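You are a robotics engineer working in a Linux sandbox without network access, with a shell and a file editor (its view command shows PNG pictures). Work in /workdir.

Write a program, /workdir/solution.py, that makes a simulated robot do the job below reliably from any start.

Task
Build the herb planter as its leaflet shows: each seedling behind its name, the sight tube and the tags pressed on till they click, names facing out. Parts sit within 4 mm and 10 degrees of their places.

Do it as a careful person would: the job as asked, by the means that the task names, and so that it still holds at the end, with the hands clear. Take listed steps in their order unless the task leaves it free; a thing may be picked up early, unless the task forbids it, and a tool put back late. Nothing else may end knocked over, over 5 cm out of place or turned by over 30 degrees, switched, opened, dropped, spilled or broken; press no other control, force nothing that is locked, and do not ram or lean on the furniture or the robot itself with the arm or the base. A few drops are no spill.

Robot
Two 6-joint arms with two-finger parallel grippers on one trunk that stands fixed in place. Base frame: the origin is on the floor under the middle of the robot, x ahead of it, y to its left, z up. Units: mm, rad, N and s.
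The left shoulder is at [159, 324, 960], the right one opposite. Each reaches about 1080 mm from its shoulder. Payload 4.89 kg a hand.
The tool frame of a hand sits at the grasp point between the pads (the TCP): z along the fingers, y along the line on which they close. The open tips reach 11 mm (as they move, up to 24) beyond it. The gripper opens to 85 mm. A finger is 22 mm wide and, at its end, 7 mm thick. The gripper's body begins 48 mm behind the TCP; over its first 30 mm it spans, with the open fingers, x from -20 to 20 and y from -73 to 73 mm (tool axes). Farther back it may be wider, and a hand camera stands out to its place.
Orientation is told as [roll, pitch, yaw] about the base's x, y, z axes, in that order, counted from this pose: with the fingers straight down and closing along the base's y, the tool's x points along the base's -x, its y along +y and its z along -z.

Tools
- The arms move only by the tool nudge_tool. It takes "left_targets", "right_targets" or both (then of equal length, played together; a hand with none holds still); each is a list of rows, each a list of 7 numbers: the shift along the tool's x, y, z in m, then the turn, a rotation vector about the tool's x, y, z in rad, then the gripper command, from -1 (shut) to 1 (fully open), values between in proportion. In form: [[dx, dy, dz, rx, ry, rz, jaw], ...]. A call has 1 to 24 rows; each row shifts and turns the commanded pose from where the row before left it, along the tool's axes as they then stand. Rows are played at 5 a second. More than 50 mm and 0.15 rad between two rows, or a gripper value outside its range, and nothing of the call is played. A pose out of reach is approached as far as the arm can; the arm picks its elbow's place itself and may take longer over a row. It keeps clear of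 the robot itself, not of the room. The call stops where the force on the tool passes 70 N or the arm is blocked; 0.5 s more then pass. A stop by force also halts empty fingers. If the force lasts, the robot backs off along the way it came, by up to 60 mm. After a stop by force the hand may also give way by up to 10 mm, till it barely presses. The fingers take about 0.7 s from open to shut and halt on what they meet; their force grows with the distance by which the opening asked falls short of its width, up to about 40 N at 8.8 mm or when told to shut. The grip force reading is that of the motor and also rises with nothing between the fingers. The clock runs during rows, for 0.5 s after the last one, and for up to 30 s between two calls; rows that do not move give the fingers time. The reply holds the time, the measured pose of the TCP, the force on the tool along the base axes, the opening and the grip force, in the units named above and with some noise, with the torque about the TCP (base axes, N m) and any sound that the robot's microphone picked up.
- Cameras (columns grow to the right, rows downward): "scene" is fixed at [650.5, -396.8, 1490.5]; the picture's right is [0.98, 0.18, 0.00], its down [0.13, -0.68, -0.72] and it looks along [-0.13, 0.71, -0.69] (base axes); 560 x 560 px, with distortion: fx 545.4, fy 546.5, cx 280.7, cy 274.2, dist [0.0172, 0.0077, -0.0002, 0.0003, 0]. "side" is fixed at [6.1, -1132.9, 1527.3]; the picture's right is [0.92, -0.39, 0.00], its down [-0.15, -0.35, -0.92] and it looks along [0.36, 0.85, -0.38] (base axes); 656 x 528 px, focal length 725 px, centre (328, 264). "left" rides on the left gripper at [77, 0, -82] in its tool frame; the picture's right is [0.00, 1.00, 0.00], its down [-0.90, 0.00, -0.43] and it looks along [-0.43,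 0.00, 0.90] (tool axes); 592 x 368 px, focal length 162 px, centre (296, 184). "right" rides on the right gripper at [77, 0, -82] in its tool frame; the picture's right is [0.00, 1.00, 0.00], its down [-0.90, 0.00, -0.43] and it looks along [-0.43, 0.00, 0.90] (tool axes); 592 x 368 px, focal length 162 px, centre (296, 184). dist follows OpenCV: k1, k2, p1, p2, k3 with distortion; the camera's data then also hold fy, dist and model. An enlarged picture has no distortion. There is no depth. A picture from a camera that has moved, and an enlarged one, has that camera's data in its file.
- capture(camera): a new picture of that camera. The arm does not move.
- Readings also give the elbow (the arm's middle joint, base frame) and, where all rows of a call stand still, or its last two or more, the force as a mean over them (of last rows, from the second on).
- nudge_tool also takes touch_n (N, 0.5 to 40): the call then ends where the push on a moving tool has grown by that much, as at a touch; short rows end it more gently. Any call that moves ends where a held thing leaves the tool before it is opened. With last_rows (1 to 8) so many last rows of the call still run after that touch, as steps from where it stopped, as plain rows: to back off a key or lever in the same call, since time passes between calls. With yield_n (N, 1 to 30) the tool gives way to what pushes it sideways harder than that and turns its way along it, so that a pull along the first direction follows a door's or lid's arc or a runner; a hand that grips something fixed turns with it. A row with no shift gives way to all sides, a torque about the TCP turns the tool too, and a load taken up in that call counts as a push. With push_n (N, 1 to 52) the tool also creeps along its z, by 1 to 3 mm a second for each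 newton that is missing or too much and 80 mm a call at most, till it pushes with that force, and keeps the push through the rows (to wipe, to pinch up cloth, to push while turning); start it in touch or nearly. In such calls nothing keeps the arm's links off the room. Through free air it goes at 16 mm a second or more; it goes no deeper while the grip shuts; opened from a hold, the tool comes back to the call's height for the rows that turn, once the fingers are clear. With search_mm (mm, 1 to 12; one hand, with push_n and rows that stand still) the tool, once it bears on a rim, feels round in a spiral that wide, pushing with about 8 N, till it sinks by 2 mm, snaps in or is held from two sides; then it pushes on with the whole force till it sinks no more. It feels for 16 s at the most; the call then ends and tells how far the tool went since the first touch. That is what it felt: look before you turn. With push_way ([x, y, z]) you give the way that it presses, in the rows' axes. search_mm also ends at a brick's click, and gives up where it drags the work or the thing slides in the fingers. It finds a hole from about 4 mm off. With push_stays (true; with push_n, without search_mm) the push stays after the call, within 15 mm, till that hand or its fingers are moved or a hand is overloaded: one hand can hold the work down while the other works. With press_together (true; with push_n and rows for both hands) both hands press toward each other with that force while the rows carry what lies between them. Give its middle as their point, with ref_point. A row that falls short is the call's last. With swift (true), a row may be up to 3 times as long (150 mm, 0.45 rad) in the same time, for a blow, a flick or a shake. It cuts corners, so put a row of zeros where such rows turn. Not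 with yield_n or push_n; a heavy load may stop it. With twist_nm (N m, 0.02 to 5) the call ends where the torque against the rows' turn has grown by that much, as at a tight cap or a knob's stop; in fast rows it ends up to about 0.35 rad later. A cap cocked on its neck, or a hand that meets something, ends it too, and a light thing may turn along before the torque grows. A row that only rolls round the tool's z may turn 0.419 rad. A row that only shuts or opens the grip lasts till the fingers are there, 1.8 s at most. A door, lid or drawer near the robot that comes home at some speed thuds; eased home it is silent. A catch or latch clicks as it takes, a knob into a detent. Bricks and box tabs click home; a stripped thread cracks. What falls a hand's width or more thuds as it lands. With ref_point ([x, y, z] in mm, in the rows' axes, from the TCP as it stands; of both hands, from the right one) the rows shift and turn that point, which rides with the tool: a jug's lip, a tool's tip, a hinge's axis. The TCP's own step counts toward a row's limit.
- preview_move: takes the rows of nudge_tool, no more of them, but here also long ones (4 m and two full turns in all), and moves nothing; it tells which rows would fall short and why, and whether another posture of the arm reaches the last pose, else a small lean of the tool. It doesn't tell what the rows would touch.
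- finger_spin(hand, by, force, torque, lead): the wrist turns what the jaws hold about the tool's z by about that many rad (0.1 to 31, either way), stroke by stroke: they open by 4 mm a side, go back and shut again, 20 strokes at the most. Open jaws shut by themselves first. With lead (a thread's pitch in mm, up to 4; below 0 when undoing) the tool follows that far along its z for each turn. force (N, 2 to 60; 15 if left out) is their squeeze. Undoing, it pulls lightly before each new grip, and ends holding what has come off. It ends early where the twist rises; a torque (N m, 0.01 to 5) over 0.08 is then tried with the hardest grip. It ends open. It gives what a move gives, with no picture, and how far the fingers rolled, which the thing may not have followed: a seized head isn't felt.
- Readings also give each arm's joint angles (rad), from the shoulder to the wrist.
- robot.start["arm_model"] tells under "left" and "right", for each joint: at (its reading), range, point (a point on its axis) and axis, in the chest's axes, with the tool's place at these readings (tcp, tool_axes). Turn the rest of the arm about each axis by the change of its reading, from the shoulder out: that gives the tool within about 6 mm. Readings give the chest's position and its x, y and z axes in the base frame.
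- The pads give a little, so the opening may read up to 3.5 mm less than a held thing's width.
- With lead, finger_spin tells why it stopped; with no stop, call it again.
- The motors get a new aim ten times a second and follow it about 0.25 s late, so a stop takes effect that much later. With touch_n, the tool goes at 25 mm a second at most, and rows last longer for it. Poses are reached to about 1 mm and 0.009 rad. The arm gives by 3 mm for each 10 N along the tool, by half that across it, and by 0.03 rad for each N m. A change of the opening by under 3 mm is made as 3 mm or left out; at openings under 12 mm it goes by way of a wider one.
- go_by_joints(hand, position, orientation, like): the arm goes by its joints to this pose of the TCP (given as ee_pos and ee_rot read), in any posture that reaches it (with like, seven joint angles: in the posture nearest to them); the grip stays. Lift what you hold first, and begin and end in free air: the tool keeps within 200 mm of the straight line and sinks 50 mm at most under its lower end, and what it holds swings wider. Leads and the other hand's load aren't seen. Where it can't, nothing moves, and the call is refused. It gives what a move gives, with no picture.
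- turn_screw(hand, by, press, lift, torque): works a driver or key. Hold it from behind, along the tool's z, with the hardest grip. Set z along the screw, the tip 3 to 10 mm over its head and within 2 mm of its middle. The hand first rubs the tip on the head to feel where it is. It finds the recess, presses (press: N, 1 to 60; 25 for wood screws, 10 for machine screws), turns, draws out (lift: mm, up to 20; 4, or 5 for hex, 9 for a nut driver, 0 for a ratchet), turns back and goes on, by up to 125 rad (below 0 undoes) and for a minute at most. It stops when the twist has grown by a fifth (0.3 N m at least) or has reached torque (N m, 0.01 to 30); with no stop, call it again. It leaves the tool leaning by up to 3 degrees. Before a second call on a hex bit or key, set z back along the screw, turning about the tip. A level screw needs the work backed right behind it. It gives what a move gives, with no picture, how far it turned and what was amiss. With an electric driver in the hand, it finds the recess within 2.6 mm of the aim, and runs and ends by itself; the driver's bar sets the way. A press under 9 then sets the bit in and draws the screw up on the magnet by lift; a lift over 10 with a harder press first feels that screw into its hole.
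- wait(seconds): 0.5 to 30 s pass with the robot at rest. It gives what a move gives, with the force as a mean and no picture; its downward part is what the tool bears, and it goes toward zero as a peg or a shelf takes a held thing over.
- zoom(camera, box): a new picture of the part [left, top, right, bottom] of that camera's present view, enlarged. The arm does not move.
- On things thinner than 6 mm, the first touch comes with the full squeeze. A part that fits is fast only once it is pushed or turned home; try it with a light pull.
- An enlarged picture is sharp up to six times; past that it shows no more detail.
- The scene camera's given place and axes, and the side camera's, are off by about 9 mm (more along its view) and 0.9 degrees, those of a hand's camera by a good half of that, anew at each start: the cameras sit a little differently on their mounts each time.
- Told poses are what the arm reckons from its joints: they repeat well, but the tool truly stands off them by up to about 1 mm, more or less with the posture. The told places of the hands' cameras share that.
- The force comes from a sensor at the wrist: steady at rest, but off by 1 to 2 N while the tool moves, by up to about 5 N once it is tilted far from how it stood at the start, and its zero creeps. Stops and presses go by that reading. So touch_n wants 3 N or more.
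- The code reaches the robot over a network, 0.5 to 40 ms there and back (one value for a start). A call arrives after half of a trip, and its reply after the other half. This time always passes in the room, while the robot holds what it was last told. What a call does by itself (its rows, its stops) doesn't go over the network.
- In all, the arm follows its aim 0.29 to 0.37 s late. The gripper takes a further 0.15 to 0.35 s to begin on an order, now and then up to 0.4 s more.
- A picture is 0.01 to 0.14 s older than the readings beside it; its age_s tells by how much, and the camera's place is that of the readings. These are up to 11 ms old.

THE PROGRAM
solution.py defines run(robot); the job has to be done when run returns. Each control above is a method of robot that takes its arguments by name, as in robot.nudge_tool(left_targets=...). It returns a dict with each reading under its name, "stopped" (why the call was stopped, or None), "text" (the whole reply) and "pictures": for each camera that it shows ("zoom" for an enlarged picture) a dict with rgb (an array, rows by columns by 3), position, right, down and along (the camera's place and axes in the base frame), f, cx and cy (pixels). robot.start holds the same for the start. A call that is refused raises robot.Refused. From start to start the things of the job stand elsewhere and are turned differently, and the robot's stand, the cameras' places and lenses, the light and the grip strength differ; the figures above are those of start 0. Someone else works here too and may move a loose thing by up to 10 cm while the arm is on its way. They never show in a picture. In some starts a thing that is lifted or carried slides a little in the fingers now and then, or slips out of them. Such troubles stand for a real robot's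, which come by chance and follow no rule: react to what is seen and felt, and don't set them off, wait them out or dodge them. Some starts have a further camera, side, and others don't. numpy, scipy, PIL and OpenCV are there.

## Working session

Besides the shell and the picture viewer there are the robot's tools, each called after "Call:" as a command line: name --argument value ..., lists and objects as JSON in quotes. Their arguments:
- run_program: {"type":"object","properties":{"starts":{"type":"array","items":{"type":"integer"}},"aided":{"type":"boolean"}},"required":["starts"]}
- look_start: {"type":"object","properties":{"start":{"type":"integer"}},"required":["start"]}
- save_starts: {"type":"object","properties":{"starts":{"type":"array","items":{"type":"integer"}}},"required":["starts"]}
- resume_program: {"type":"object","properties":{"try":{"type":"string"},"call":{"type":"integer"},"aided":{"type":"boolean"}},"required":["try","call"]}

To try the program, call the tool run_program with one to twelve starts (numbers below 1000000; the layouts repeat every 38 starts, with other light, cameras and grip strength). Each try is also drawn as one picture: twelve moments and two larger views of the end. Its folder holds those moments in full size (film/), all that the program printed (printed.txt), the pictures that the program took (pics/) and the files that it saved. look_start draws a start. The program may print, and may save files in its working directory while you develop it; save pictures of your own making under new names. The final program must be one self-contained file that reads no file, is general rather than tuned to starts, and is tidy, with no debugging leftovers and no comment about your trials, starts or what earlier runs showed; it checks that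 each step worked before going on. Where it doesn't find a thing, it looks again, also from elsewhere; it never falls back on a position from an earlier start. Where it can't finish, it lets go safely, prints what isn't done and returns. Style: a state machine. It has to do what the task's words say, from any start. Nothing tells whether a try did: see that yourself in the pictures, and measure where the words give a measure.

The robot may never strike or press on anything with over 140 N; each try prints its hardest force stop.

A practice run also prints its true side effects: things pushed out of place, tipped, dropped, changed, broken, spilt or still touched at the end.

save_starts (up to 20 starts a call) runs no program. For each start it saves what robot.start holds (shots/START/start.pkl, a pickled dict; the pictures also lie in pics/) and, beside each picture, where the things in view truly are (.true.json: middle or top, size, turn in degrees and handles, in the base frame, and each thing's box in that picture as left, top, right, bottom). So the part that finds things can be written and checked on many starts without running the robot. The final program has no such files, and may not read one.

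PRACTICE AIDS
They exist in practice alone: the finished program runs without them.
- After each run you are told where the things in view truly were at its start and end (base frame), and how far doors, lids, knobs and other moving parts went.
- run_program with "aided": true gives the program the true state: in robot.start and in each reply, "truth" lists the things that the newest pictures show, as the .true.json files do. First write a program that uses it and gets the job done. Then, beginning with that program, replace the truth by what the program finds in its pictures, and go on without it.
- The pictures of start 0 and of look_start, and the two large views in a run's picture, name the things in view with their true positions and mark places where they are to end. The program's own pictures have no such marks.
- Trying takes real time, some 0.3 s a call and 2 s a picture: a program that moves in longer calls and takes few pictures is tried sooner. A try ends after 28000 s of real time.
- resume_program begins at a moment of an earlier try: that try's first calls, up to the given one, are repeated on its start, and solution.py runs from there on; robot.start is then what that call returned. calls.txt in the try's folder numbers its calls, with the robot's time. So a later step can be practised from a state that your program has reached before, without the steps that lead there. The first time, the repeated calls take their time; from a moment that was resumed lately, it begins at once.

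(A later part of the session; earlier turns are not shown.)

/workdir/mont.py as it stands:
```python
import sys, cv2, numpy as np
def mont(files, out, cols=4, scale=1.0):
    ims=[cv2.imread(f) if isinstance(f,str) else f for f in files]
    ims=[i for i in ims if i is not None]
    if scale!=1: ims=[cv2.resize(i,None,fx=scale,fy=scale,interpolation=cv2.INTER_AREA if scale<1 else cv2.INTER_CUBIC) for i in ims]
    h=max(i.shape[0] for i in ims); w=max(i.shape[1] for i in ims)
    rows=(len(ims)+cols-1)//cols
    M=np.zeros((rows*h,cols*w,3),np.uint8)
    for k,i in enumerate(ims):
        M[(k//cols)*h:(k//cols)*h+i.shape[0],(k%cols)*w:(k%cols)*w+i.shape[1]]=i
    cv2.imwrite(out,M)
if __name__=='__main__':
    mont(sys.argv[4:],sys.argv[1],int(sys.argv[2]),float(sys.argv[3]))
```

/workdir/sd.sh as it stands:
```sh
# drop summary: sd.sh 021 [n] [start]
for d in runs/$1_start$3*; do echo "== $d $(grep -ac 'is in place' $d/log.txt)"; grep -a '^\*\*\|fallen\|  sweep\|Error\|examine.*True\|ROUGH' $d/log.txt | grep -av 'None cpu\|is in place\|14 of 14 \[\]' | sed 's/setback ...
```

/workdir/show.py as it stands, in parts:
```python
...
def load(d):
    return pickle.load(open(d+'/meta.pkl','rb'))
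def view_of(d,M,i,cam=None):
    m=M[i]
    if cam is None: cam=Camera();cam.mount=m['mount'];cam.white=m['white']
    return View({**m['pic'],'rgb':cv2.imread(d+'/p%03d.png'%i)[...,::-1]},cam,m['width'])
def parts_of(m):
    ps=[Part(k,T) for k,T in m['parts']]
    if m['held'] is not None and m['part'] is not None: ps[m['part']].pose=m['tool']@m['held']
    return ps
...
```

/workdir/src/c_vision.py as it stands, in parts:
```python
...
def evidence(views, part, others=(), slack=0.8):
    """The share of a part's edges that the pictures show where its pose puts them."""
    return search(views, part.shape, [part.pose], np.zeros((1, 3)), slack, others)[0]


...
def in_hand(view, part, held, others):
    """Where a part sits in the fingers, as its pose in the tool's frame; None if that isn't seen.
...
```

Call:
run_program --starts '[49,86,77,78,79,81,82,83,84,88,89,90]' --aided true

```text
start 49: the program ran to its end; ended at 1541 s after 1112 calls; force stops 0; side effects: none; picture: runs/028_start49/film.png
truly, at the start (base frame, mm): planter trough middle [663.0, 385.0, 772.0], turned -95.0 degrees; planter deck middle [534.0, 401.0, 751.0], turned -86.0 degrees; felt wick middle [579.0, 690.0, 753.0], turned -51.0 degrees; herb pot middle [653.0, 670.0, 765.0], turned -78.0 degrees; basil seedling middle [559.0, 95.0, 791.0], turned -100.0 degrees; felt wick middle [429.0, 468.0, 753.0], turned -70.0 degrees; herb pot middle [667.0, 578.0, 765.0], turned -70.0 degrees; coriander seedling middle [700.0, 182.0, 791.0], turned -84.0 degrees; felt wick middle [512.0, 637.0, 753.0], turned 136.0 degrees; herb pot middle [578.0, 583.0, 765.0], turned 104.0 degrees; chive seedling middle [764.0, 123.0, 791.0], turned -93.0 degrees; water float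 middle [396.0, 410.0, 783.0], turned -96.0 degrees; purple name tag middle [414.0, 271.0, 748.0], turned 102.0 degrees; green name tag middle [469.0, 141.0, 748.0], turned 15.0 degrees; yellow name tag middle [449.0, 347.0, 748.0], turned 129.0 degrees; sight tube middle [418.0, 588.0, 763.0], turned -120.0 degrees
truly, at the end (base frame, mm): planter trough middle [663.0, 385.0, 772.0], turned -95.0 degrees; planter deck middle [679.0, 385.0, 809.0], turned -95.0 degrees; felt wick middle [676.0, 346.0, 760.0], turned -129.0 degrees; herb pot middle [676.0, 347.0, 798.0], turned -84.0 degrees; basil seedling middle [689.0, 478.0, 828.0], turned -75.0 degrees; felt wick middle [688.0, 478.0, 760.0], turned -56.0 degrees; herb pot middle [682.0, 412.0, 798.0], turned -75.0 degrees; coriander seedling middle [682.0, 412.0, 828.0], turned -22.0 degrees; felt wick middle [681.0, 412.0, 760.0], turned 86.0 degrees; herb pot middle [689.0, 478.0, 798.0], turned 99.0 degrees; chive seedling middle [677.0, 348.0, 828.0], turned -68.0 degrees; water float middle [669.0, 282.0, 790.0], turned -116.0 degrees; purple name tag middle [633.0, 482.0, 767.0], turned -95.0 degrees; green name tag middle [627.0, 417.0, 767.0], turned -95.0 degrees; yellow name tag middle [621.0, 351.0, 767.0], turned -95.0 degrees; sight tube middle [670.0, 283.0, 835.0], turned 115.0 degrees
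done 15 real 2075 cpu 121

start 86: the program ran to its end; ended at 1122 s after 822 calls; force stops 0; side effects: none; picture: runs/028_start86/film.png
truly, at the start (base frame, mm): planter trough middle [738.0, 289.0, 772.0], turned -92.0 degrees; planter deck middle [631.0, 297.0, 751.0], turned -90.0 degrees; felt wick middle [488.0, 475.0, 753.0], turned -168.0 degrees; herb pot middle [722.0, 578.0, 765.0], turned -91.0 degrees; basil seedling middle [584.0, 0.0, 791.0], turned -69.0 degrees; felt wick middle [656.0, 482.0, 753.0], turned -119.0 degrees; herb pot middle [776.0, 498.0, 765.0], turned -115.0 degrees; coriander seedling middle [757.0, 83.0, 791.0], turned 32.0 degrees; felt wick middle [488.0, 205.0, 753.0], turned 170.0 degrees; herb pot middle [615.0, 580.0, 765.0], turned 30.0 degrees; chive seedling middle [861.0, 22.0, 791.0], turned -77.0 degrees; water float middle [547.0, 424.0, 783.0], turned -77.0 degrees; purple name tag middle [555.0, 186.0, 748.0], turned 39.0 degrees; green name tag middle [682.0, 45.0, 748.0], turned -103.0 degrees; yellow name tag middle [522.0, 278.0, 748.0], turned -133.0 degrees; sight tube middle [602.0, 479.0, 753.0], turned 1.0 degrees
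truly, at the end (base frame, mm): planter trough middle [738.0, 289.0, 772.0], turned -92.0 degrees; planter deck middle [756.0, 289.0, 809.0], turned -92.0 degrees; felt wick middle [756.0, 316.0, 760.0], turned 151.0 degrees; herb pot middle [754.0, 251.0, 798.0], turned 179.0 degrees; basil seedling middle [759.0, 382.0, 828.0], turned -10.0 degrees; felt wick middle [754.0, 250.0, 760.0], turned -129.0 degrees; herb pot middle [759.0, 383.0, 798.0], turned 167.0 degrees; coriander seedling middle [757.0, 316.0, 828.0], turned 123.0 degrees; felt wick middle [758.0, 382.0, 760.0], turned -145.0 degrees; herb pot middle [757.0, 316.0, 798.0], turned -2.0 degrees; chive seedling middle [755.0, 251.0, 828.0], turned 177.0 degrees; water float middle [752.0, 186.0, 790.0], turned -95.0 degrees; purple name tag middle [703.0, 384.0, 767.0], turned -92.0 degrees; green name tag middle [701.0, 318.0, 767.0], turned -92.0 degrees; yellow name tag middle [699.0, 252.0, 767.0], turned -92.0 degrees; sight tube middle [752.0, 187.0, 835.0], turned -170.0 degrees
done 15 real 1550 cpu 95

start 77: the program ran to its end; ended at 1259 s after 928 calls; force stops 0; side effects: none; picture: runs/028_start77/film.png
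truly, at the start (base frame, mm): planter trough middle [681.0, 295.0, 772.0], turned -90.0 degrees; planter deck middle [561.0, 253.0, 751.0], turned -88.0 degrees; felt wick middle [470.0, 382.0, 753.0], turned 87.0 degrees; herb pot middle [808.0, 577.0, 765.0], turned -179.0 degrees; basil seedling middle [600.0, -23.0, 791.0], turned -76.0 degrees; felt wick middle [516.0, 427.0, 753.0], turned 150.0 degrees; herb pot middle [665.0, 515.0, 765.0], turned 134.0 degrees; coriander seedling middle [650.0, 46.0, 791.0], turned -78.0 degrees; felt wick middle [507.0, 494.0, 753.0], turned 63.0 degrees; herb pot middle [658.0, 614.0, 765.0], turned 26.0 degrees; chive seedling middle [721.0, 52.0, 791.0], turned -77.0 degrees; water float middle [761.0, 345.0, 783.0], turned -2.0 degrees; purple name tag middle [482.0, 127.0, 748.0], turned 69.0 degrees; green name tag middle [549.0, 15.0, 757.0], turned -86.0 degrees; yellow name tag middle [483.0, 306.0, 748.0], turned -11.0 degrees; sight tube middle [451.0, 466.0, 753.0], turned 113.0 degrees
truly, at the end (base frame, mm): planter trough middle [680.0, 295.0, 772.0], turned -90.0 degrees; planter deck middle [697.0, 295.0, 809.0], turned -90.0 degrees; felt wick middle [697.0, 389.0, 760.0], turned 97.0 degrees; herb pot middle [698.0, 324.0, 798.0], turned -54.0 degrees; basil seedling middle [699.0, 390.0, 828.0], turned -1.0 degrees; felt wick middle [697.0, 257.0, 760.0], turned 135.0 degrees; herb pot middle [698.0, 390.0, 798.0], turned 101.0 degrees; coriander seedling middle [698.0, 325.0, 828.0], turned 11.0 degrees; felt wick middle [697.0, 323.0, 760.0], turned 20.0 degrees; herb pot middle [698.0, 256.0, 798.0], turned -80.0 degrees; chive seedling middle [698.0, 256.0, 828.0], turned 178.0 degrees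; water float middle [696.0, 193.0, 790.0], turned -2.0 degrees; purple name tag middle [642.0, 389.0, 767.0], turned -90.0 degrees; green name tag middle [642.0, 323.0, 767.0], turned -90.0 degrees; yellow name tag middle [642.0, 257.0, 767.0], turned -90.0 degrees; sight tube middle [697.0, 193.0, 835.0], turned 166.0 degrees
done 15 real 1708 cpu 110

start 78: the program ran to its end; ended at 1257 s after 891 calls; force stops 0; side effects: none; picture: runs/028_start78/film.png
truly, at the start (base frame, mm): planter trough middle [665.0, 374.0, 772.0], turned -88.0 degrees; planter deck middle [517.0, 331.0, 751.0], turned -86.0 degrees; felt wick middle [412.0, 448.0, 753.0], turned -104.0 degrees; herb pot middle [572.0, 623.0, 765.0], turned -179.0 degrees; basil seedling middle [616.0, 151.0, 791.0], turned -103.0 degrees; felt wick middle [598.0, 562.0, 753.0], turned -25.0 degrees; herb pot middle [876.0, 626.0, 765.0], turned 86.0 degrees; coriander seedling middle [698.0, 193.0, 791.0], turned -70.0 degrees; felt wick middle [352.0, 185.0, 753.0], turned 152.0 degrees; herb pot middle [499.0, 512.0, 765.0], turned 10.0 degrees; chive seedling middle [771.0, 90.0, 791.0], turned 93.0 degrees; water float middle [397.0, 601.0, 783.0], turned 106.0 degrees; purple name tag middle [426.0, 214.0, 757.0], turned -78.0 degrees; green name tag middle [477.0, 101.0, 757.0], turned -65.0 degrees; yellow name tag middle [432.0, 279.0, 748.0], turned 20.0 degrees; sight tube middle [422.0, 522.0, 763.0], turned -102.0 degrees
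truly, at the end (base frame, mm): planter trough middle [665.0, 374.0, 772.0], turned -88.0 degrees; planter deck middle [681.0, 375.0, 809.0], turned -88.0 degrees; felt wick middle [679.0, 469.0, 760.0], turned 146.0 degrees; herb pot middle [680.0, 402.0, 798.0], turned 167.0 degrees; basil seedling middle [679.0, 468.0, 828.0], turned -86.0 degrees; felt wick middle [683.0, 336.0, 760.0], turned -81.0 degrees; herb pot middle [683.0, 337.0, 798.0], turned 72.0 degrees; coriander seedling middle [680.0, 403.0, 828.0], turned 21.0 degrees; felt wick middle [680.0, 402.0, 760.0], turned 159.0 degrees; herb pot middle [679.0, 468.0, 798.0], turned 17.0 degrees; chive seedling middle [683.0, 338.0, 828.0], turned 47.0 degrees; water float middle [684.0, 272.0, 790.0], turned 60.0 degrees; purple name tag middle [624.0, 467.0, 767.0], turned -89.0 degrees; green name tag middle [626.0, 401.0, 767.0], turned -89.0 degrees; yellow name tag middle [627.0, 335.0, 767.0], turned -88.0 degrees; sight tube middle [684.0, 273.0, 835.0], turned -40.0 degrees
done 15 real 1739 cpu 114

start 79: the program ran to its end; ended at 1247 s after 907 calls; force stops 0; side effects: none; picture: runs/028_start79/film.png
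truly, at the start (base frame, mm): planter trough middle [655.0, 296.0, 772.0], turned -89.0 degrees; planter deck middle [546.0, 272.0, 751.0], turned -88.0 degrees; felt wick middle [435.0, 108.0, 753.0], turned -140.0 degrees; herb pot middle [661.0, 578.0, 765.0], turned -92.0 degrees; basil seedling middle [607.0, -17.0, 791.0], turned -101.0 degrees; felt wick middle [548.0, 500.0, 753.0], turned 136.0 degrees; herb pot middle [614.0, 502.0, 765.0], turned -111.0 degrees; coriander seedling middle [623.0, 64.0, 791.0], turned 97.0 degrees; felt wick middle [401.0, 349.0, 753.0], turned 58.0 degrees; herb pot middle [446.0, 411.0, 765.0], turned 83.0 degrees; chive seedling middle [696.0, 0.0, 791.0], turned 14.0 degrees; water float middle [365.0, 403.0, 783.0], turned 1.0 degrees; purple name tag middle [452.0, 166.0, 757.0], turned -61.0 degrees; green name tag middle [481.0, 46.0, 748.0], turned 25.0 degrees; yellow name tag middle [437.0, 282.0, 748.0], turned -16.0 degrees; sight tube middle [468.0, 502.0, 753.0], turned -117.0 degrees
truly, at the end (base frame, mm): planter trough middle [655.0, 297.0, 772.0], turned -89.0 degrees; planter deck middle [672.0, 297.0, 809.0], turned -89.0 degrees; felt wick middle [669.0, 391.0, 760.0], turned -82.0 degrees; herb pot middle [672.0, 260.0, 798.0], turned 180.0 degrees; basil seedling middle [670.0, 392.0, 828.0], turned -40.0 degrees; felt wick middle [672.0, 259.0, 760.0], turned -20.0 degrees; herb pot middle [671.0, 325.0, 798.0], turned -126.0 degrees; coriander seedling middle [671.0, 325.0, 828.0], turned -172.0 degrees; felt wick middle [670.0, 324.0, 760.0], turned -4.0 degrees; herb pot middle [670.0, 392.0, 798.0], turned 55.0 degrees; chive seedling middle [673.0, 260.0, 828.0], turned -74.0 degrees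; water float middle [672.0, 194.0, 790.0], turned -28.0 degrees; purple name tag middle [614.0, 390.0, 767.0], turned -89.0 degrees; green name tag middle [616.0, 324.0, 767.0], turned -89.0 degrees; yellow name tag middle [617.0, 258.0, 767.0], turned -89.0 degrees; sight tube middle [673.0, 195.0, 835.0], turned 178.0 degrees
done 15 real 1678 cpu 106

start 81: the program ran to its end; ended at 1108 s after 817 calls; force stops 0; side effects: none; picture: runs/028_start81/film.png
truly, at the start (base frame, mm): planter trough middle [626.0, 384.0, 772.0], turned -88.0 degrees; planter deck middle [519.0, 345.0, 751.0], turned -90.0 degrees; felt wick middle [600.0, 639.0, 753.0], turned -175.0 degrees; herb pot middle [760.0, 598.0, 765.0], turned -19.0 degrees; basil seedling middle [592.0, 38.0, 791.0], turned -156.0 degrees; felt wick middle [415.0, 93.0, 753.0], turned -92.0 degrees; herb pot middle [680.0, 573.0, 765.0], turned -90.0 degrees; coriander seedling middle [660.0, 155.0, 791.0], turned -101.0 degrees; felt wick middle [394.0, 515.0, 753.0], turned 169.0 degrees; herb pot middle [536.0, 608.0, 765.0], turned 67.0 degrees; chive seedling middle [589.0, 165.0, 791.0], turned -102.0 degrees; water float middle [457.0, 601.0, 783.0], turned 164.0 degrees; purple name tag middle [453.0, 220.0, 757.0], turned -110.0 degrees; green name tag middle [517.0, 106.0, 757.0], turned -116.0 degrees; yellow name tag middle [407.0, 305.0, 748.0], turned -130.0 degrees; sight tube middle [493.0, 523.0, 753.0], turned -35.0 degrees
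truly, at the end (base frame, mm): planter trough middle [626.0, 384.0, 772.0], turned -88.0 degrees; planter deck middle [642.0, 385.0, 809.0], turned -88.0 degrees; felt wick middle [644.0, 346.0, 760.0], turned -111.0 degrees; herb pot middle [643.0, 347.0, 798.0], turned -138.0 degrees; basil seedling middle [638.0, 478.0, 828.0], turned -65.0 degrees; felt wick middle [640.0, 478.0, 760.0], turned -132.0 degrees; herb pot middle [639.0, 479.0, 798.0], turned -88.0 degrees; coriander seedling middle [642.0, 413.0, 828.0], turned -40.0 degrees; felt wick middle [642.0, 412.0, 760.0], turned 123.0 degrees; herb pot middle [641.0, 413.0, 798.0], turned 54.0 degrees; chive seedling middle [643.0, 346.0, 828.0], turned -71.0 degrees; water float middle [645.0, 282.0, 790.0], turned 121.0 degrees; purple name tag middle [585.0, 477.0, 767.0], turned -88.0 degrees; green name tag middle [587.0, 411.0, 767.0], turned -88.0 degrees; yellow name tag middle [589.0, 345.0, 767.0], turned -88.0 degrees; sight tube middle [645.0, 283.0, 835.0], turned 150.0 degrees
done 15 real 1626 cpu 102

start 82: the program ran to its end; ended at 1027 s after 767 calls; force stops 0; side effects: none; picture: runs/028_start82/film.png
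truly, at the start (base frame, mm): planter trough middle [757.0, 317.0, 772.0], turned -89.0 degrees; planter deck middle [598.0, 301.0, 751.0], turned -85.0 degrees; felt wick middle [578.0, 624.0, 753.0], turned -25.0 degrees; herb pot middle [745.0, 653.0, 765.0], turned 21.0 degrees; basil seedling middle [565.0, 45.0, 791.0], turned 37.0 degrees; felt wick middle [519.0, 523.0, 753.0], turned -46.0 degrees; herb pot middle [784.0, 558.0, 765.0], turned -110.0 degrees; coriander seedling middle [750.0, 134.0, 791.0], turned -76.0 degrees; felt wick middle [519.0, 631.0, 753.0], turned 16.0 degrees; herb pot middle [669.0, 506.0, 765.0], turned 39.0 degrees; chive seedling middle [822.0, 124.0, 791.0], turned 51.0 degrees; water float middle [573.0, 533.0, 783.0], turned 24.0 degrees; purple name tag middle [648.0, 118.0, 757.0], turned -83.0 degrees; green name tag middle [705.0, 60.0, 757.0], turned -95.0 degrees; yellow name tag middle [521.0, 300.0, 757.0], turned -110.0 degrees; sight tube middle [503.0, 429.0, 753.0], turned 83.0 degrees
truly, at the end (base frame, mm): planter trough middle [757.0, 317.0, 772.0], turned -89.0 degrees; planter deck middle [774.0, 318.0, 809.0], turned -89.0 degrees; felt wick middle [774.0, 279.0, 760.0], turned -109.0 degrees; herb pot middle [775.0, 280.0, 798.0], turned -99.0 degrees; basil seedling middle [775.0, 411.0, 828.0], turned 98.0 degrees; felt wick middle [772.0, 411.0, 760.0], turned -44.0 degrees; herb pot middle [774.0, 345.0, 798.0], turned -155.0 degrees; coriander seedling middle [775.0, 346.0, 828.0], turned 30.0 degrees; felt wick middle [774.0, 345.0, 760.0], turned -63.0 degrees; herb pot middle [774.0, 412.0, 798.0], turned 10.0 degrees; chive seedling middle [775.0, 279.0, 828.0], turned -54.0 degrees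; water float middle [775.0, 215.0, 790.0], turned -6.0 degrees; purple name tag middle [718.0, 410.0, 767.0], turned -89.0 degrees; green name tag middle [718.0, 344.0, 767.0], turned -89.0 degrees; yellow name tag middle [719.0, 278.0, 767.0], turned -89.0 degrees; sight tube middle [775.0, 216.0, 835.0], turned -11.0 degrees
done 15 real 1452 cpu 98

start 83: the program ran to its end; ended at 1050 s after 768 calls; force stops 0; side effects: none; picture: runs/028_start83/film.png
truly, at the start (base frame, mm): planter trough middle [673.0, 305.0, 772.0], turned -88.0 degrees; planter deck middle [569.0, 295.0, 751.0], turned -90.0 degrees; felt wick middle [485.0, 356.0, 753.0], turned 10.0 degrees; herb pot middle [615.0, 516.0, 765.0], turned 107.0 degrees; basil seedling middle [644.0, 62.0, 791.0], turned 169.0 degrees; felt wick middle [763.0, 289.0, 753.0], turned 100.0 degrees; herb pot middle [459.0, 487.0, 765.0], turned 175.0 degrees; coriander seedling middle [708.0, 103.0, 791.0], turned -75.0 degrees; felt wick middle [467.0, 403.0, 753.0], turned -53.0 degrees; herb pot middle [451.0, 571.0, 765.0], turned 85.0 degrees; chive seedling middle [614.0, -23.0, 791.0], turned -81.0 degrees; water float middle [636.0, 585.0, 783.0], turned -22.0 degrees; purple name tag middle [489.0, 120.0, 748.0], turned 99.0 degrees; green name tag middle [549.0, 120.0, 757.0], turned -72.0 degrees; yellow name tag middle [472.0, 257.0, 748.0], turned -151.0 degrees; sight tube middle [526.0, 499.0, 763.0], turned -102.0 degrees
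truly, at the end (base frame, mm): planter trough middle [673.0, 305.0, 772.0], turned -88.0 degrees; planter deck middle [689.0, 305.0, 809.0], turned -88.0 degrees; felt wick middle [687.0, 399.0, 760.0], turned 55.0 degrees; herb pot middle [691.0, 267.0, 798.0], turned 34.0 degrees; basil seedling middle [685.0, 398.0, 828.0], turned 172.0 degrees; herb pot middle [685.0, 399.0, 798.0], turned 132.0 degrees; coriander seedling middle [688.0, 332.0, 828.0], turned 16.0 degrees; felt wick middle [689.0, 333.0, 760.0], turned -97.0 degrees; herb pot middle [687.0, 332.0, 798.0], turned 72.0 degrees; chive seedling middle [691.0, 266.0, 828.0], turned 146.0 degrees; water float middle [693.0, 203.0, 790.0], turned -81.0 degrees; purple name tag middle [632.0, 397.0, 767.0], turned -88.0 degrees; green name tag middle [634.0, 331.0, 767.0], turned -88.0 degrees; yellow name tag middle [636.0, 265.0, 767.0], turned -88.0 degrees; sight tube middle [692.0, 203.0, 835.0], turned 125.0 degrees; peg tip middle [507.0, -355.0, 750.0], turned -90.0 degrees
done 15 real 1550 cpu 95

start 84: the program ran to its end; ended at 1112 s after 804 calls; force stops 0; side effects: none; picture: runs/028_start84/film.png
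truly, at the start (base frame, mm): planter trough middle [681.0, 295.0, 772.0], turned -90.0 degrees; planter deck middle [569.0, 306.0, 751.0], turned -89.0 degrees; felt wick middle [463.0, 515.0, 753.0], turned -75.0 degrees; herb pot middle [829.0, 574.0, 765.0], turned 73.0 degrees; basil seedling middle [595.0, 40.0, 791.0], turned -108.0 degrees; felt wick middle [765.0, 349.0, 753.0], turned 144.0 degrees; herb pot middle [741.0, 476.0, 765.0], turned 179.0 degrees; coriander seedling middle [686.0, 93.0, 791.0], turned -99.0 degrees; felt wick middle [502.0, 183.0, 753.0], turned -59.0 degrees; herb pot middle [615.0, 549.0, 765.0], turned -85.0 degrees; chive seedling middle [757.0, -10.0, 791.0], turned -90.0 degrees; water float middle [485.0, 456.0, 783.0], turned 159.0 degrees; purple name tag middle [458.0, 111.0, 748.0], turned 169.0 degrees; green name tag middle [504.0, 40.0, 757.0], turned -68.0 degrees; yellow name tag middle [497.0, 272.0, 748.0], turned -92.0 degrees; sight tube middle [526.0, 541.0, 763.0], turned -121.0 degrees
truly, at the end (base frame, mm): planter trough middle [681.0, 295.0, 772.0], turned -90.0 degrees; planter deck middle [696.0, 295.0, 809.0], turned -90.0 degrees; felt wick middle [697.0, 323.0, 760.0], turned -135.0 degrees; herb pot middle [696.0, 258.0, 798.0], turned -31.0 degrees; basil seedling middle [696.0, 388.0, 828.0], turned -48.0 degrees; herb pot middle [696.0, 388.0, 798.0], turned 148.0 degrees; coriander seedling middle [696.0, 322.0, 828.0], turned -9.0 degrees; felt wick middle [697.0, 389.0, 760.0], turned -13.0 degrees; herb pot middle [696.0, 322.0, 798.0], turned -96.0 degrees; chive seedling middle [696.0, 257.0, 828.0], turned -179.0 degrees; water float middle [696.0, 193.0, 790.0], turned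 128.0 degrees; purple name tag middle [642.0, 389.0, 767.0], turned -90.0 degrees; green name tag middle [642.0, 323.0, 767.0], turned -90.0 degrees; yellow name tag middle [642.0, 257.0, 767.0], turned -90.0 degrees; sight tube middle [696.0, 193.0, 835.0], turned 133.0 degrees; peg tip middle [507.0, -355.0, 750.0], turned -90.0 degrees
done 15 real 1578 cpu 111

start 88: the program ran to its end; ended at 1033 s after 797 calls; force stops 0; side effects: none; picture: runs/028_start88/film.png
truly, at the start (base frame, mm): planter trough middle [640.0, 335.0, 772.0], turned -99.0 degrees; planter deck middle [519.0, 345.0, 751.0], turned -90.0 degrees; felt wick middle [450.0, 300.0, 753.0], turned 59.0 degrees; herb pot middle [737.0, 634.0, 765.0], turned -112.0 degrees; basil seedling middle [569.0, 92.0, 791.0], turned -31.0 degrees; felt wick middle [389.0, 591.0, 753.0], turned 172.0 degrees; herb pot middle [695.0, 530.0, 765.0], turned -92.0 degrees; coriander seedling middle [687.0, 143.0, 791.0], turned -111.0 degrees; felt wick middle [589.0, 521.0, 753.0], turned 90.0 degrees; herb pot middle [436.0, 445.0, 765.0], turned -121.0 degrees; chive seedling middle [724.0, 76.0, 791.0], turned -2.0 degrees; water float middle [520.0, 568.0, 783.0], turned -40.0 degrees; purple name tag middle [451.0, 98.0, 748.0], turned 90.0 degrees; green name tag middle [443.0, 163.0, 757.0], turned -74.0 degrees; yellow name tag middle [390.0, 322.0, 757.0], turned -106.0 degrees; sight tube middle [610.0, 631.0, 753.0], turned 96.0 degrees
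truly, at the end (base frame, mm): planter trough middle [640.0, 335.0, 772.0], turned -99.0 degrees; planter deck middle [656.0, 333.0, 809.0], turned -99.0 degrees; felt wick middle [650.0, 295.0, 760.0], turned 58.0 degrees; herb pot middle [650.0, 296.0, 798.0], turned 149.0 degrees; basil seedling middle [672.0, 426.0, 828.0], turned 50.0 degrees; felt wick middle [660.0, 360.0, 760.0], turned 103.0 degrees; herb pot middle [672.0, 426.0, 798.0], turned -86.0 degrees; coriander seedling middle [661.0, 361.0, 828.0], turned -45.0 degrees; felt wick middle [671.0, 425.0, 760.0], turned 91.0 degrees; herb pot middle [661.0, 361.0, 798.0], turned -130.0 degrees; chive seedling middle [650.0, 296.0, 828.0], turned 18.0 degrees; water float middle [639.0, 232.0, 790.0], turned -79.0 degrees; purple name tag middle [617.0, 434.0, 767.0], turned -99.0 degrees; green name tag middle [607.0, 369.0, 767.0], turned -99.0 degrees; yellow name tag middle [596.0, 304.0, 767.0], turned -100.0 degrees; sight tube middle [639.0, 233.0, 835.0], turned -175.0 degrees
done 15 real 1485 cpu 91

start 89: the program ran to its end; ended at 1131 s after 832 calls; force stops 0; side effects: none; picture: runs/028_start89/film.png
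truly, at the start (base frame, mm): planter trough middle [634.0, 344.0, 772.0], turned -97.0 degrees; planter deck middle [519.0, 345.0, 751.0], turned -90.0 degrees; felt wick middle [497.0, 510.0, 753.0], turned -99.0 degrees; herb pot middle [606.0, 626.0, 765.0], turned 44.0 degrees; basil seedling middle [569.0, 165.0, 791.0], turned -101.0 degrees; felt wick middle [438.0, 334.0, 753.0], turned -42.0 degrees; herb pot middle [665.0, 537.0, 765.0], turned -85.0 degrees; coriander seedling middle [671.0, 135.0, 791.0], turned -84.0 degrees; felt wick middle [405.0, 99.0, 753.0], turned -141.0 degrees; herb pot middle [759.0, 575.0, 765.0], turned 79.0 degrees; chive seedling middle [618.0, 48.0, 791.0], turned -114.0 degrees; water float middle [486.0, 577.0, 783.0], turned 44.0 degrees; purple name tag middle [548.0, 82.0, 748.0], turned 67.0 degrees; green name tag middle [473.0, 80.0, 757.0], turned -82.0 degrees; yellow name tag middle [418.0, 222.0, 748.0], turned 40.0 degrees; sight tube middle [445.0, 457.0, 753.0], turned -165.0 degrees
truly, at the end (base frame, mm): planter trough middle [634.0, 344.0, 772.0], turned -97.0 degrees; planter deck middle [650.0, 341.0, 809.0], turned -97.0 degrees; felt wick middle [646.0, 304.0, 760.0], turned -165.0 degrees; herb pot middle [646.0, 303.0, 798.0], turned -53.0 degrees; basil seedling middle [663.0, 435.0, 828.0], turned -18.0 degrees; felt wick middle [663.0, 436.0, 760.0], turned -22.0 degrees; herb pot middle [663.0, 435.0, 798.0], turned -79.0 degrees; coriander seedling middle [653.0, 369.0, 828.0], turned -31.0 degrees; felt wick middle [654.0, 370.0, 760.0], turned -131.0 degrees; herb pot middle [653.0, 369.0, 798.0], turned 12.0 degrees; chive seedling middle [646.0, 303.0, 828.0], turned -91.0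 degrees; water float middle [637.0, 241.0, 790.0], turned 7.0 degrees; purple name tag middle [608.0, 442.0, 767.0], turned -97.0 degrees; green name tag middle [600.0, 377.0, 767.0], turned -98.0 degrees; yellow name tag middle [591.0, 311.0, 767.0], turned -97.0 degrees; sight tube middle [637.0, 240.0, 835.0], turned -143.0 degrees
done 15 real 1542 cpu 97

start 90: the program ran to its end; ended at 1152 s after 839 calls; force stops 0; side effects: none; picture: runs/028_start90/film.png
truly, at the start (base frame, mm): planter trough middle [670.0, 250.0, 772.0], turned -90.0 degrees; planter deck middle [569.0, 245.0, 751.0], turned -90.0 degrees; felt wick middle [494.0, 420.0, 753.0], turned 114.0 degrees; herb pot middle [864.0, 515.0, 765.0], turned -61.0 degrees; basil seedling middle [582.0, -49.0, 791.0], turned 47.0 degrees; felt wick middle [644.0, 533.0, 753.0], turned 156.0 degrees; herb pot middle [638.0, 467.0, 765.0], turned 64.0 degrees; coriander seedling middle [620.0, 43.0, 791.0], turned -58.0 degrees; felt wick middle [505.0, 285.0, 753.0], turned 104.0 degrees; herb pot middle [723.0, 520.0, 765.0], turned -85.0 degrees; chive seedling middle [718.0, 74.0, 791.0], turned -93.0 degrees; water float middle [440.0, 410.0, 783.0], turned -113.0 degrees; purple name tag middle [475.0, 159.0, 757.0], turned -58.0 degrees; green name tag middle [509.0, 51.0, 757.0], turned -88.0 degrees; yellow name tag middle [447.0, 318.0, 748.0], turned 137.0 degrees; sight tube middle [537.0, 495.0, 753.0], turned -44.0 degrees
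truly, at the end (base frame, mm): planter trough middle [670.0, 250.0, 772.0], turned -90.0 degrees; planter deck middle [687.0, 250.0, 809.0], turned -90.0 degrees; felt wick middle [686.0, 279.0, 760.0], turned 113.0 degrees; herb pot middle [688.0, 213.0, 798.0], turned 75.0 degrees; basil seedling middle [686.0, 345.0, 828.0], turned 47.0 degrees; felt wick middle [686.0, 213.0, 760.0], turned -112.0 degrees; herb pot middle [686.0, 344.0, 798.0], turned 5.0 degrees; coriander seedling middle [687.0, 277.0, 828.0], turned -88.0 degrees; felt wick middle [686.0, 345.0, 760.0], turned 110.0 degrees; herb pot middle [687.0, 278.0, 798.0], turned -39.0 degrees; chive seedling middle [688.0, 212.0, 828.0], turned -77.0 degrees; water float middle [687.0, 149.0, 790.0], turned -142.0 degrees; purple name tag middle [631.0, 344.0, 767.0], turned -89.0 degrees; green name tag middle [631.0, 278.0, 767.0], turned -90.0 degrees; yellow name tag middle [631.0, 212.0, 767.0], turned -90.0 degrees; sight tube middle [687.0, 148.0, 835.0], turned 171.0 degrees
done 15 real 1626 cpu 100
```

```bash
cd /workdir; bash sd.sh 028 14; python3 - <<'E'
import pickle
for s in (83,84):
    M=pickle.load(open('/workdir/runs/028_start%d/meta.pkl'%s,'rb'))
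    for i,m in enumerate(M):
        w=[[round(v) for v in t.get('middle',t.get('top'))] for t in m['truth'] if 'wick' in t['name']]
        if i%6==0 and w: print(s,i,m['state'],w)
E
```

```text
== runs/028_start49 15
551 s grasp: the pot slipped
  sweep ['pot'] [('pot', 0.92, [599.0, 685.0, 764.0])]
1113 s carry: the green tag isn't seen in the fingers
  sweep [] []
1236 s carry: the green tag isn't seen in the fingers
  sweep [] []
1533 s the planter is built
== runs/028_start77 15
528 s grasp: the pot isn't between the fingers
  sweep ['pot'] [('pot', 0.95, [613.0, 471.0, 764.0])]
953 s carry: the purple tag slipped
  sweep ['purple tag'] [('purple tag', 0.82, [535.0, 148.0, 756.0])]
1251 s the planter is built
== runs/028_start78 15
  sweep 14 of 14 [('wick', 0.61, [352.0, 185.0, 753.0])]
  examine p17 wick True 0.92 [352. 185. 752.] err [-0.4  0.2 -0.7]
408 s grasp: the deck isn't between the fingers
  sweep [] []
1250 s the planter is built
== runs/028_start79 15
miss wick
237 s carry: the wick isn't seen in the fingers
  sweep ['wick'] []
  examine p45 wick True 0.98 [671. 324. 760.] err [ 0.8 -0.3 -0.2]
1239 s the planter is built
== runs/028_start81 15
  sweep 14 of 14 [('purple tag', 0.65, [453.0, 220.0, 757.0])]
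  examine p17 purple tag True 0.74 [453. 220. 758.] err [0.2 0.4 1.1] a179.9
1100 s the planter is built
== runs/028_start82 15
352 s grasp: the deck isn't between the fingers
  sweep [] []
1019 s the planter is built
== runs/028_start83 15
1042 s the planter is built
== runs/028_start84 15
1105 s the planter is built
== runs/028_start86 15
1114 s the planter is built
== runs/028_start88 15
1025 s the planter is built
== runs/028_start89 15
1123 s the planter is built
== runs/028_start90 15
1146 s the planter is builtTraceback (most recent call last):
  File "<stdin>", line 5, in <module>
TypeError: 'NoneType' object is not iterable
```

```bash
cd /workdir && python3 - <<'E'
import pickle
for s in (83,84):
    M=pickle.load(open('/workdir/runs/028_start%d/meta.pkl'%s,'rb'))
    for i,m in enumerate(M):
        w=[[round(v) for v in t.get('middle',t.get('top'))] for t in m['truth'] if 'wick' in t['name']]
        if i%6==0 and w: print(s,i,m['state'],w)
E
grep -B12 -A2 "isn't between" runs/028_start78/log.txt runs/028_start82/log.txt runs/028_start77/log.txt| cut -d- -f2- | grep -E "track|plan|\*\*|hidden" | cut -c1-160; grep -B8 -A3 "isn't seen" runs/028_start49/log.txt | cut -c1-150;  grep -B14 -A8 "isn't seen" runs/028_start79/log.txt | cut -c1-150
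```

```text
     p46 track trough 0.83 moved [ 0.2 -0.1  0. ] err [-0.  -0.5  0.1] a0.1
     p48 track trough 0.77 moved [ 0.  -0.1  0. ] err [-0.  -0.6  0.1] a0.3
     p49 track float 0.83 moved [-0.3  0.1 -0.1] err [-0.8 -0.8  0.3]
** 391 s the float is in place
  plan #282 deck [517. 331.] final tilt 0>0 open 84 merit 7.3 cpu 0.0
     p50 track deck 0.73 moved [-0.6  0.1 -0. ] err [-0.7  0.1  0.2] a0.1
     p51 track deck 0.12 moved [0. 0. 0.] err [ 1.3 90.1  0.2] a0.1
     hidden? deck False
runs/028_start78/log.txt:** 408 s setback in grasp: the deck isn't between the fingers
     p59 track deck 0.23 moved [0. 0. 0.] err [ 1.3 90.1  0.2] a0.1
     p42 track trough 0.85 moved [-0.2 -0.3  0. ] err [ 1.2 -0.5  0.9] a0.2
     p44 track trough 0.79 moved [ 0.3 -0.1  0. ] err [ 1.5 -0.5  0.9] a0.5
     p45 track float 0.87 moved [-0.1  0.5 -0.1] err [0.8 0.3 1.1]
** 336 s the float is in place
  plan #253 deck [599. 301.] final tilt 0>0 open 84 merit 7.2 cpu 0.0
     p46 track deck 0.74 moved [-0.3  0.3 -0. ] err [0.3 0.2 1. ] a0.0
     p47 track deck 0.12 moved [0. 0. 0.] err [19.3 63.2  1. ] a1.0
     hidden? deck False
runs/028_start82/log.txt:** 352 s setback in grasp: the deck isn't between the fingers
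     p55 track deck 0.11 moved [0. 0. 0.] err [19.3 63.2  1. ] a1.0
     p62 track tube 0.88 moved [-0.2  0.   0. ] err [-0.3  0.2 -0.9]
     p63 track tube 0.85 moved [ 0.2 -0.2 -0. ] err [-0.   0.  -0.9]
     p66 track deck 0.94 moved [ 0.3 -0.7 -0. ] err [-0.2 -0.6 -0.8] a0.1
** 514 s the tube is in place
  plan #379 pot [665. 514.] final tilt 16>16 open 74 merit 5.3 cpu 1.7
     p67 track pot 0.95 moved [0.2 0.2 0. ] err [ 0.4 -0.3 -0.9]
     p68 track pot 0.09 moved [0. 0. 0.] err [52.4 43.7 -0.9]
     hidden? pot False
runs/028_start77/log.txt:** 528 s setback in grasp: the pot isn't between the fingers
     p76 track pot 0.03 moved [0. 0. 0.] err [52.4 43.7 -0.9]
     #785 {'touch_n': 3} TOUCH [] off [ 0.4 -0.2  0.1] F [-0.1, -0.2, 1.6] w 50.0
     p136 track green tag 0.97 moved [-0.2  0.1 -0. ] err [-0.1  1.1  0.7] a1.0
  plan #789 green tag [468. 187.] stage tilt 58>50 open 71 merit 5.6 cpu 0.2
     p137 track green tag 0.99 moved [ 0.6 -0.1  0. ] err [0.5 1.  0.7] a1.0
     p138 track green tag 0.98 moved [ 0.4 -0.1  0. ] err [0.9 0.9 0.7] a1.0
     p139 in_hand 0.99 d [ 0.2  0.2 -0.1] [-0. -0. -0.] y0.2 w50.0 err [-0.2 -0.1 -0.2] a0.4
     p140 in_hand NONE 0.42 err [-0.2  0.5  0.6] a0.6
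     hidden? green tag False
** 1113 s setback in carry: the green tag isn't seen in the fingers
     #819 {'touch_n': 3} TOUCH [] off [-89.9 -75.1  13.6] F [0.4, -0.7, 2.2] w 50.0
  sweep [] []
  plan #870 green tag [468. 187.] stage tilt 58>50 open 71 merit 5.6 cpu 0.2
     p149 track green tag 0.99 moved [ 0.5 -0.1  0. ] err [0.1 0.8 0.7] a1.0
     p150 track green tag 1.00 moved [ 0.4 -0.1  0. ] err [0.5 0.7 0.7] a1.0
     p151 in_hand 1.00 d [ 0.2  0.3 -0.1] [-0. -0.  0.] y0.3 w50.0 err [ 0.1  0.  -0. ] a0.1
     p152 in_hand NONE 0.41 err [-0.3  0.5  0.7] a1.0
     hidden? green tag False
** 1236 s setback in carry: the green tag isn't seen in the fingers
     #901 {'touch_n': 3} TOUCH [] off [-75.2 -15.2  13.8] F [1.0, -0.2, 0.6] w 50.0
  sweep [] []
  plan #952 green tag [468. 187.] stage tilt 58>50 open 71 merit 5.6 cpu 0.3
  plan #122 wick [401. 348.] final tilt 0>0 open 44 merit 7.8 cpu 1.5
     p22 track wick 0.98 moved [-0.1 -0.   0. ] err [ 0.2 -0.8 -0.2]
     p23 track wick 0.96 moved [0.2 0.  0. ] err [ 0.4 -0.8 -0.2]
     #136 {} the held thing left the tool []  F [-0.3, 0.6, -0.3] w 20.0
     p24 in_hand 0.90 d [-0.  -0.1 -0.5] [ 0.  -0.1  0. ] y-0.1 w19.5 err [ 1.2  0.2 -0.1]
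     p25 in_hand 0.86 d [ 0.   0.  -0.1] [-0. -0.  0.] y-0.0 w19.5 err [ 0.1 -0.8 -0.1]
     p26 track trough 0.91 moved [ 0.5 -0.3 -0. ] err [-0.1 -0.3  0.3] a0.1
     p27 in_hand 0.94 d [ 0. -0. -0.] [-0. -0.  0.] y-0.0 w19.5 err [ 0.7 -1.2 -0.2]
     p28 track trough 0.88 moved [ 0.3  0.1 -0. ] err [ 0.1 -0.2  0.3] a0.1
     #162 {'touch_n': 4} TOUCH [] off [ 0.5  0.1 15.2] F [0.0, 0.6, -0.5] w 19.5
     #164 {'touch_n': 4} TOUCH [] off [-0.5 -0.5 11. ] F [-0.4, 0.6, -0.7] w 22.5
** miss wick
     p29 in_hand NONE 0.53 err [ 1.6  0.1 44.3]
     hidden? wick False
** 237 s setback in carry: the wick isn't seen in the fingers
     #178 {'touch_n': 3} TOUCH [] off [-270.3   24.1  -20.4] F [0.3, 1.0, 0.2] w 22.5
     p37 track wick 0.00 moved [0. 0. 0.] err [-146.7 -151.8   -0.2]
  sweep ['wick'] []
  fallen? p38..41 wick [401. 348.] None cpu 0
  examine p45 wick True 0.98 [671. 324. 760.] err [ 0.8 -0.3 -0.2]
** 392 s the wick is in place
  plan #279 wick [548. 499.] final tilt 8>8 open 44 merit 6.3 cpu 0.6
     p46 track wick 0.95 moved [-0.1 -0.1  0. ] err [ 0.2 -1.1 -0.2]Traceback (most recent call last):
  File "<stdin>", line 5, in <module>
TypeError: 'NoneType' object is not iterable
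```

```bash
cd /workdir && cat truth.py replay.py | head -70; python3 - <<'E'
import pickle
M=pickle.load(open('/workdir/runs/028_start83/meta.pkl','rb'))
print([t for t in M[30]['truth'] if 'wick' in t['name']])
E
```

```text
def kind_of(n):
    for k in ('trough','deck','wick','float','tube','pot','basil','coriander','chive'):
        if k in n: return k
    for k in ('purple','green','yellow'):
        if k in n and 'tag' in n: return k+' tag'
def true_part(t):
    k=kind_of(t['name'])
    if k is None: return None
    c=np.array(t['centre'],float);R=spin(z=rad(t['yaw']));m=SHAPES[k].middle
    if k=='trough': return Part(k,shift(*c)@R@shift(0,16.5,-32))
    if t['tilt']>45:
        if k in TAGS: return Part(k,shift(*c)@R@spin(x=rad(t['tilt']))@shift(z=-17))
        return Part(k,shift(*c)@R@spin(z=np.pi/2)@spin(x=rad(t['tilt']))@shift(*-m))
    if k in TAGS or k=='deck' or True:
        h={'basil':51,'coriander':51,'chive':51,'float':42.5,'wick':12.5,'pot':25,'tube':23,'deck':11.1}.get(k,17)
        return Part(k,shift(c[0],c[1],c[2]-h)@R)
# python3 replay.py RUN [i ...]: re-runs track / in_hand on the recorded pictures
exec(open('show.py').read().split("if __name__")[0])
import time
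d='runs/'+sys.argv[1].replace('_','_start');M=load(d);ims=[]
def err(m,part):
    c=[true_part(t) for t in m['truth'] if kind_of(t['name'])==part.kind]
    if not c: return 'no truth'
    q=min(c,key=lambda q:np.linalg.norm(q.middle-part.middle));return 'err %s'%(part.middle-q.middle).round(1)
for i in [int(a) for a in sys.argv[2:] if a.isdigit()]:
    m=M[i];v=view_of(d,M,i);ps=parts_of(m);p=ps[m['part']];t=time.time()
    if m['state']=='aim':
        k=len(m['seated']);kind=STEPS[k].kind;idx={"tube": 4, "pot": 4, **{herb: 6 + k for k, herb in enumerate(HERBS)}}.get(kind)
        p=ps[0] if idx is None else ps[m['seated'][idx]];b=p.middle;track([v],p,ps,6,2)
    elif m['held'] is not None:
        b=p.middle;h=in_hand(v,p,m['held'],ps)
        if h is not None: p.pose=v.tool@h
    else: b=p.middle;track([v],p,ps)
    print(i,m['state'],p.kind,'%.2f'%p.score,(p.middle-b).round(1),err(m,p),'t%.1f'%(time.time()-t))
    ims.append(draw(v,ps,'%d %s'%(i,m['state']),.7))
mont(ims,'v/a.png',3)
[{'name': 'felt wick', 'centre': [687.0, 399.0, 760.0], 'size': [22.0, 22.0, 26.0], 'yaw': 55.0, 'tilt': 0, 'foot_top_z': [747.0, 772.0]}, {'name': 'felt wick', 'centre': [763.0, 289.0, 753.0], 'size': [22.0, 22.0, 26.0], 'yaw': 100.0, 'tilt': 0, 'foot_top_z': [740.0, 765.0]}, {'name': 'felt wick', 'centre': [689.0, 333.0, 760.0], 'size': [22.0, 22.0, 26.0], 'yaw': -97.0, 'tilt': 0, 'foot_top_z': [747.0, 772.0]}]
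```

```bash
cd /workdir && python3 - <<'E'
import pickle
for s in (83,84):
    M=pickle.load(open('/workdir/runs/028_start%d/meta.pkl'%s,'rb'))
    for i,m in enumerate(M):
        w=[[round(v) for v in t['centre']] for t in m['truth'] if 'wick' in t['name']]
        if i%8==0 and i>30: print(s,i,m['state'],w)
E
cat > /tmp/t1.py <<'E'
exec(open('show.py').read().split("if __name__")[0])
_c=confirm
def confirm(views,part,others):
    r=_c(views,part,others);print('   confirm',r,round(part.score,2),np.abs(part.outline-REF).max().round(1));return r
for d,i in (('028_start49',140),('028_start49',152),('027_start49',153),('027_start49',165),('027_start49',201)):
    d='runs/'+d;M=load(d);m=M[i];v=view_of(d,M,i);ps=parts_of(m);p=ps[m['part']];REF=p.outline
    print(d,i,round(evidence([v],p,[q for q in ps if q is not p]),2),in_hand(v,p,m['held'],ps) is not None)
E
python3 /tmp/t1.py
```

```text
83 32 grasp [[687, 399, 760], [763, 289, 827], [689, 333, 760]]
83 40 grasp [[687, 399, 760], [691, 267, 760], [689, 333, 760]]
83 48 carry [[687, 399, 760], [691, 267, 760], [689, 333, 760]]
83 56 release [[687, 399, 760], [691, 267, 760], [689, 333, 760]]
83 64 grasp [[687, 399, 760], [691, 267, 760], [689, 333, 760]]
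83 72 aim [[687, 399, 760], [691, 267, 760], [689, 333, 760]]
83 80 approach [[687, 399, 760], [691, 267, 760], [689, 333, 760]]
83 88 grasp [[687, 399, 760], [691, 267, 760], [689, 333, 760]]
83 96 aim [[687, 399, 760], [691, 267, 760], [689, 333, 760]]
83 104 approach [[687, 399, 760], [691, 267, 760], [689, 333, 760]]
83 112 approach [[687, 399, 760], [691, 267, 760], [689, 333, 760]]
83 120 grasp [[687, 399, 760], [691, 267, 760], [689, 333, 760]]
83 128 carry [[687, 399, 760], [691, 267, 760], [689, 333, 760]]
84 32 grasp [[697, 323, 760], [765, 349, 828], [697, 389, 760]]
84 40 grasp [[697, 323, 760], [697, 257, 760], [697, 389, 760]]
84 48 grasp [[697, 323, 760], [697, 257, 760], [697, 389, 760]]
84 56 aim [[697, 323, 760], [697, 257, 760], [697, 389, 760]]
84 64 grasp [[697, 323, 760], [697, 257, 760], [697, 389, 760]]
84 72 grasp [[697, 323, 760], [697, 257, 760], [697, 389, 760]]
84 80 carry [[697, 323, 760], [697, 257, 760], [697, 389, 760]]
84 88 release [[697, 323, 760], [697, 257, 760], [697, 389, 760]]
84 96 grasp [[697, 323, 760], [697, 257, 760], [697, 389, 760]]
84 104 carry [[697, 323, 760], [697, 257, 760], [697, 389, 760]]
84 112 carry [[697, 323, 760], [697, 257, 760], [697, 389, 760]]
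84 120 set_down [[697, 323, 760], [697, 257, 760], [697, 389, 760]]
84 128 grasp [[697, 323, 760], [697, 257, 760], [697, 389, 760]]
   confirm True 0.42 1.8
   confirm True 0.42 5.9
runs/028_start49 140 0.43 False
   confirm False 0.39 0.4
   confirm True 0.41 6.7
runs/028_start49 152 0.38 False
   confirm True 0.5 1.4
runs/027_start49 153 0.49 True
   confirm True 0.41 0.4
runs/027_start49 165 0.42 True
   confirm True 0.41 1.9
   confirm True 0.41 7.9
runs/027_start49 201 0.42 False
```

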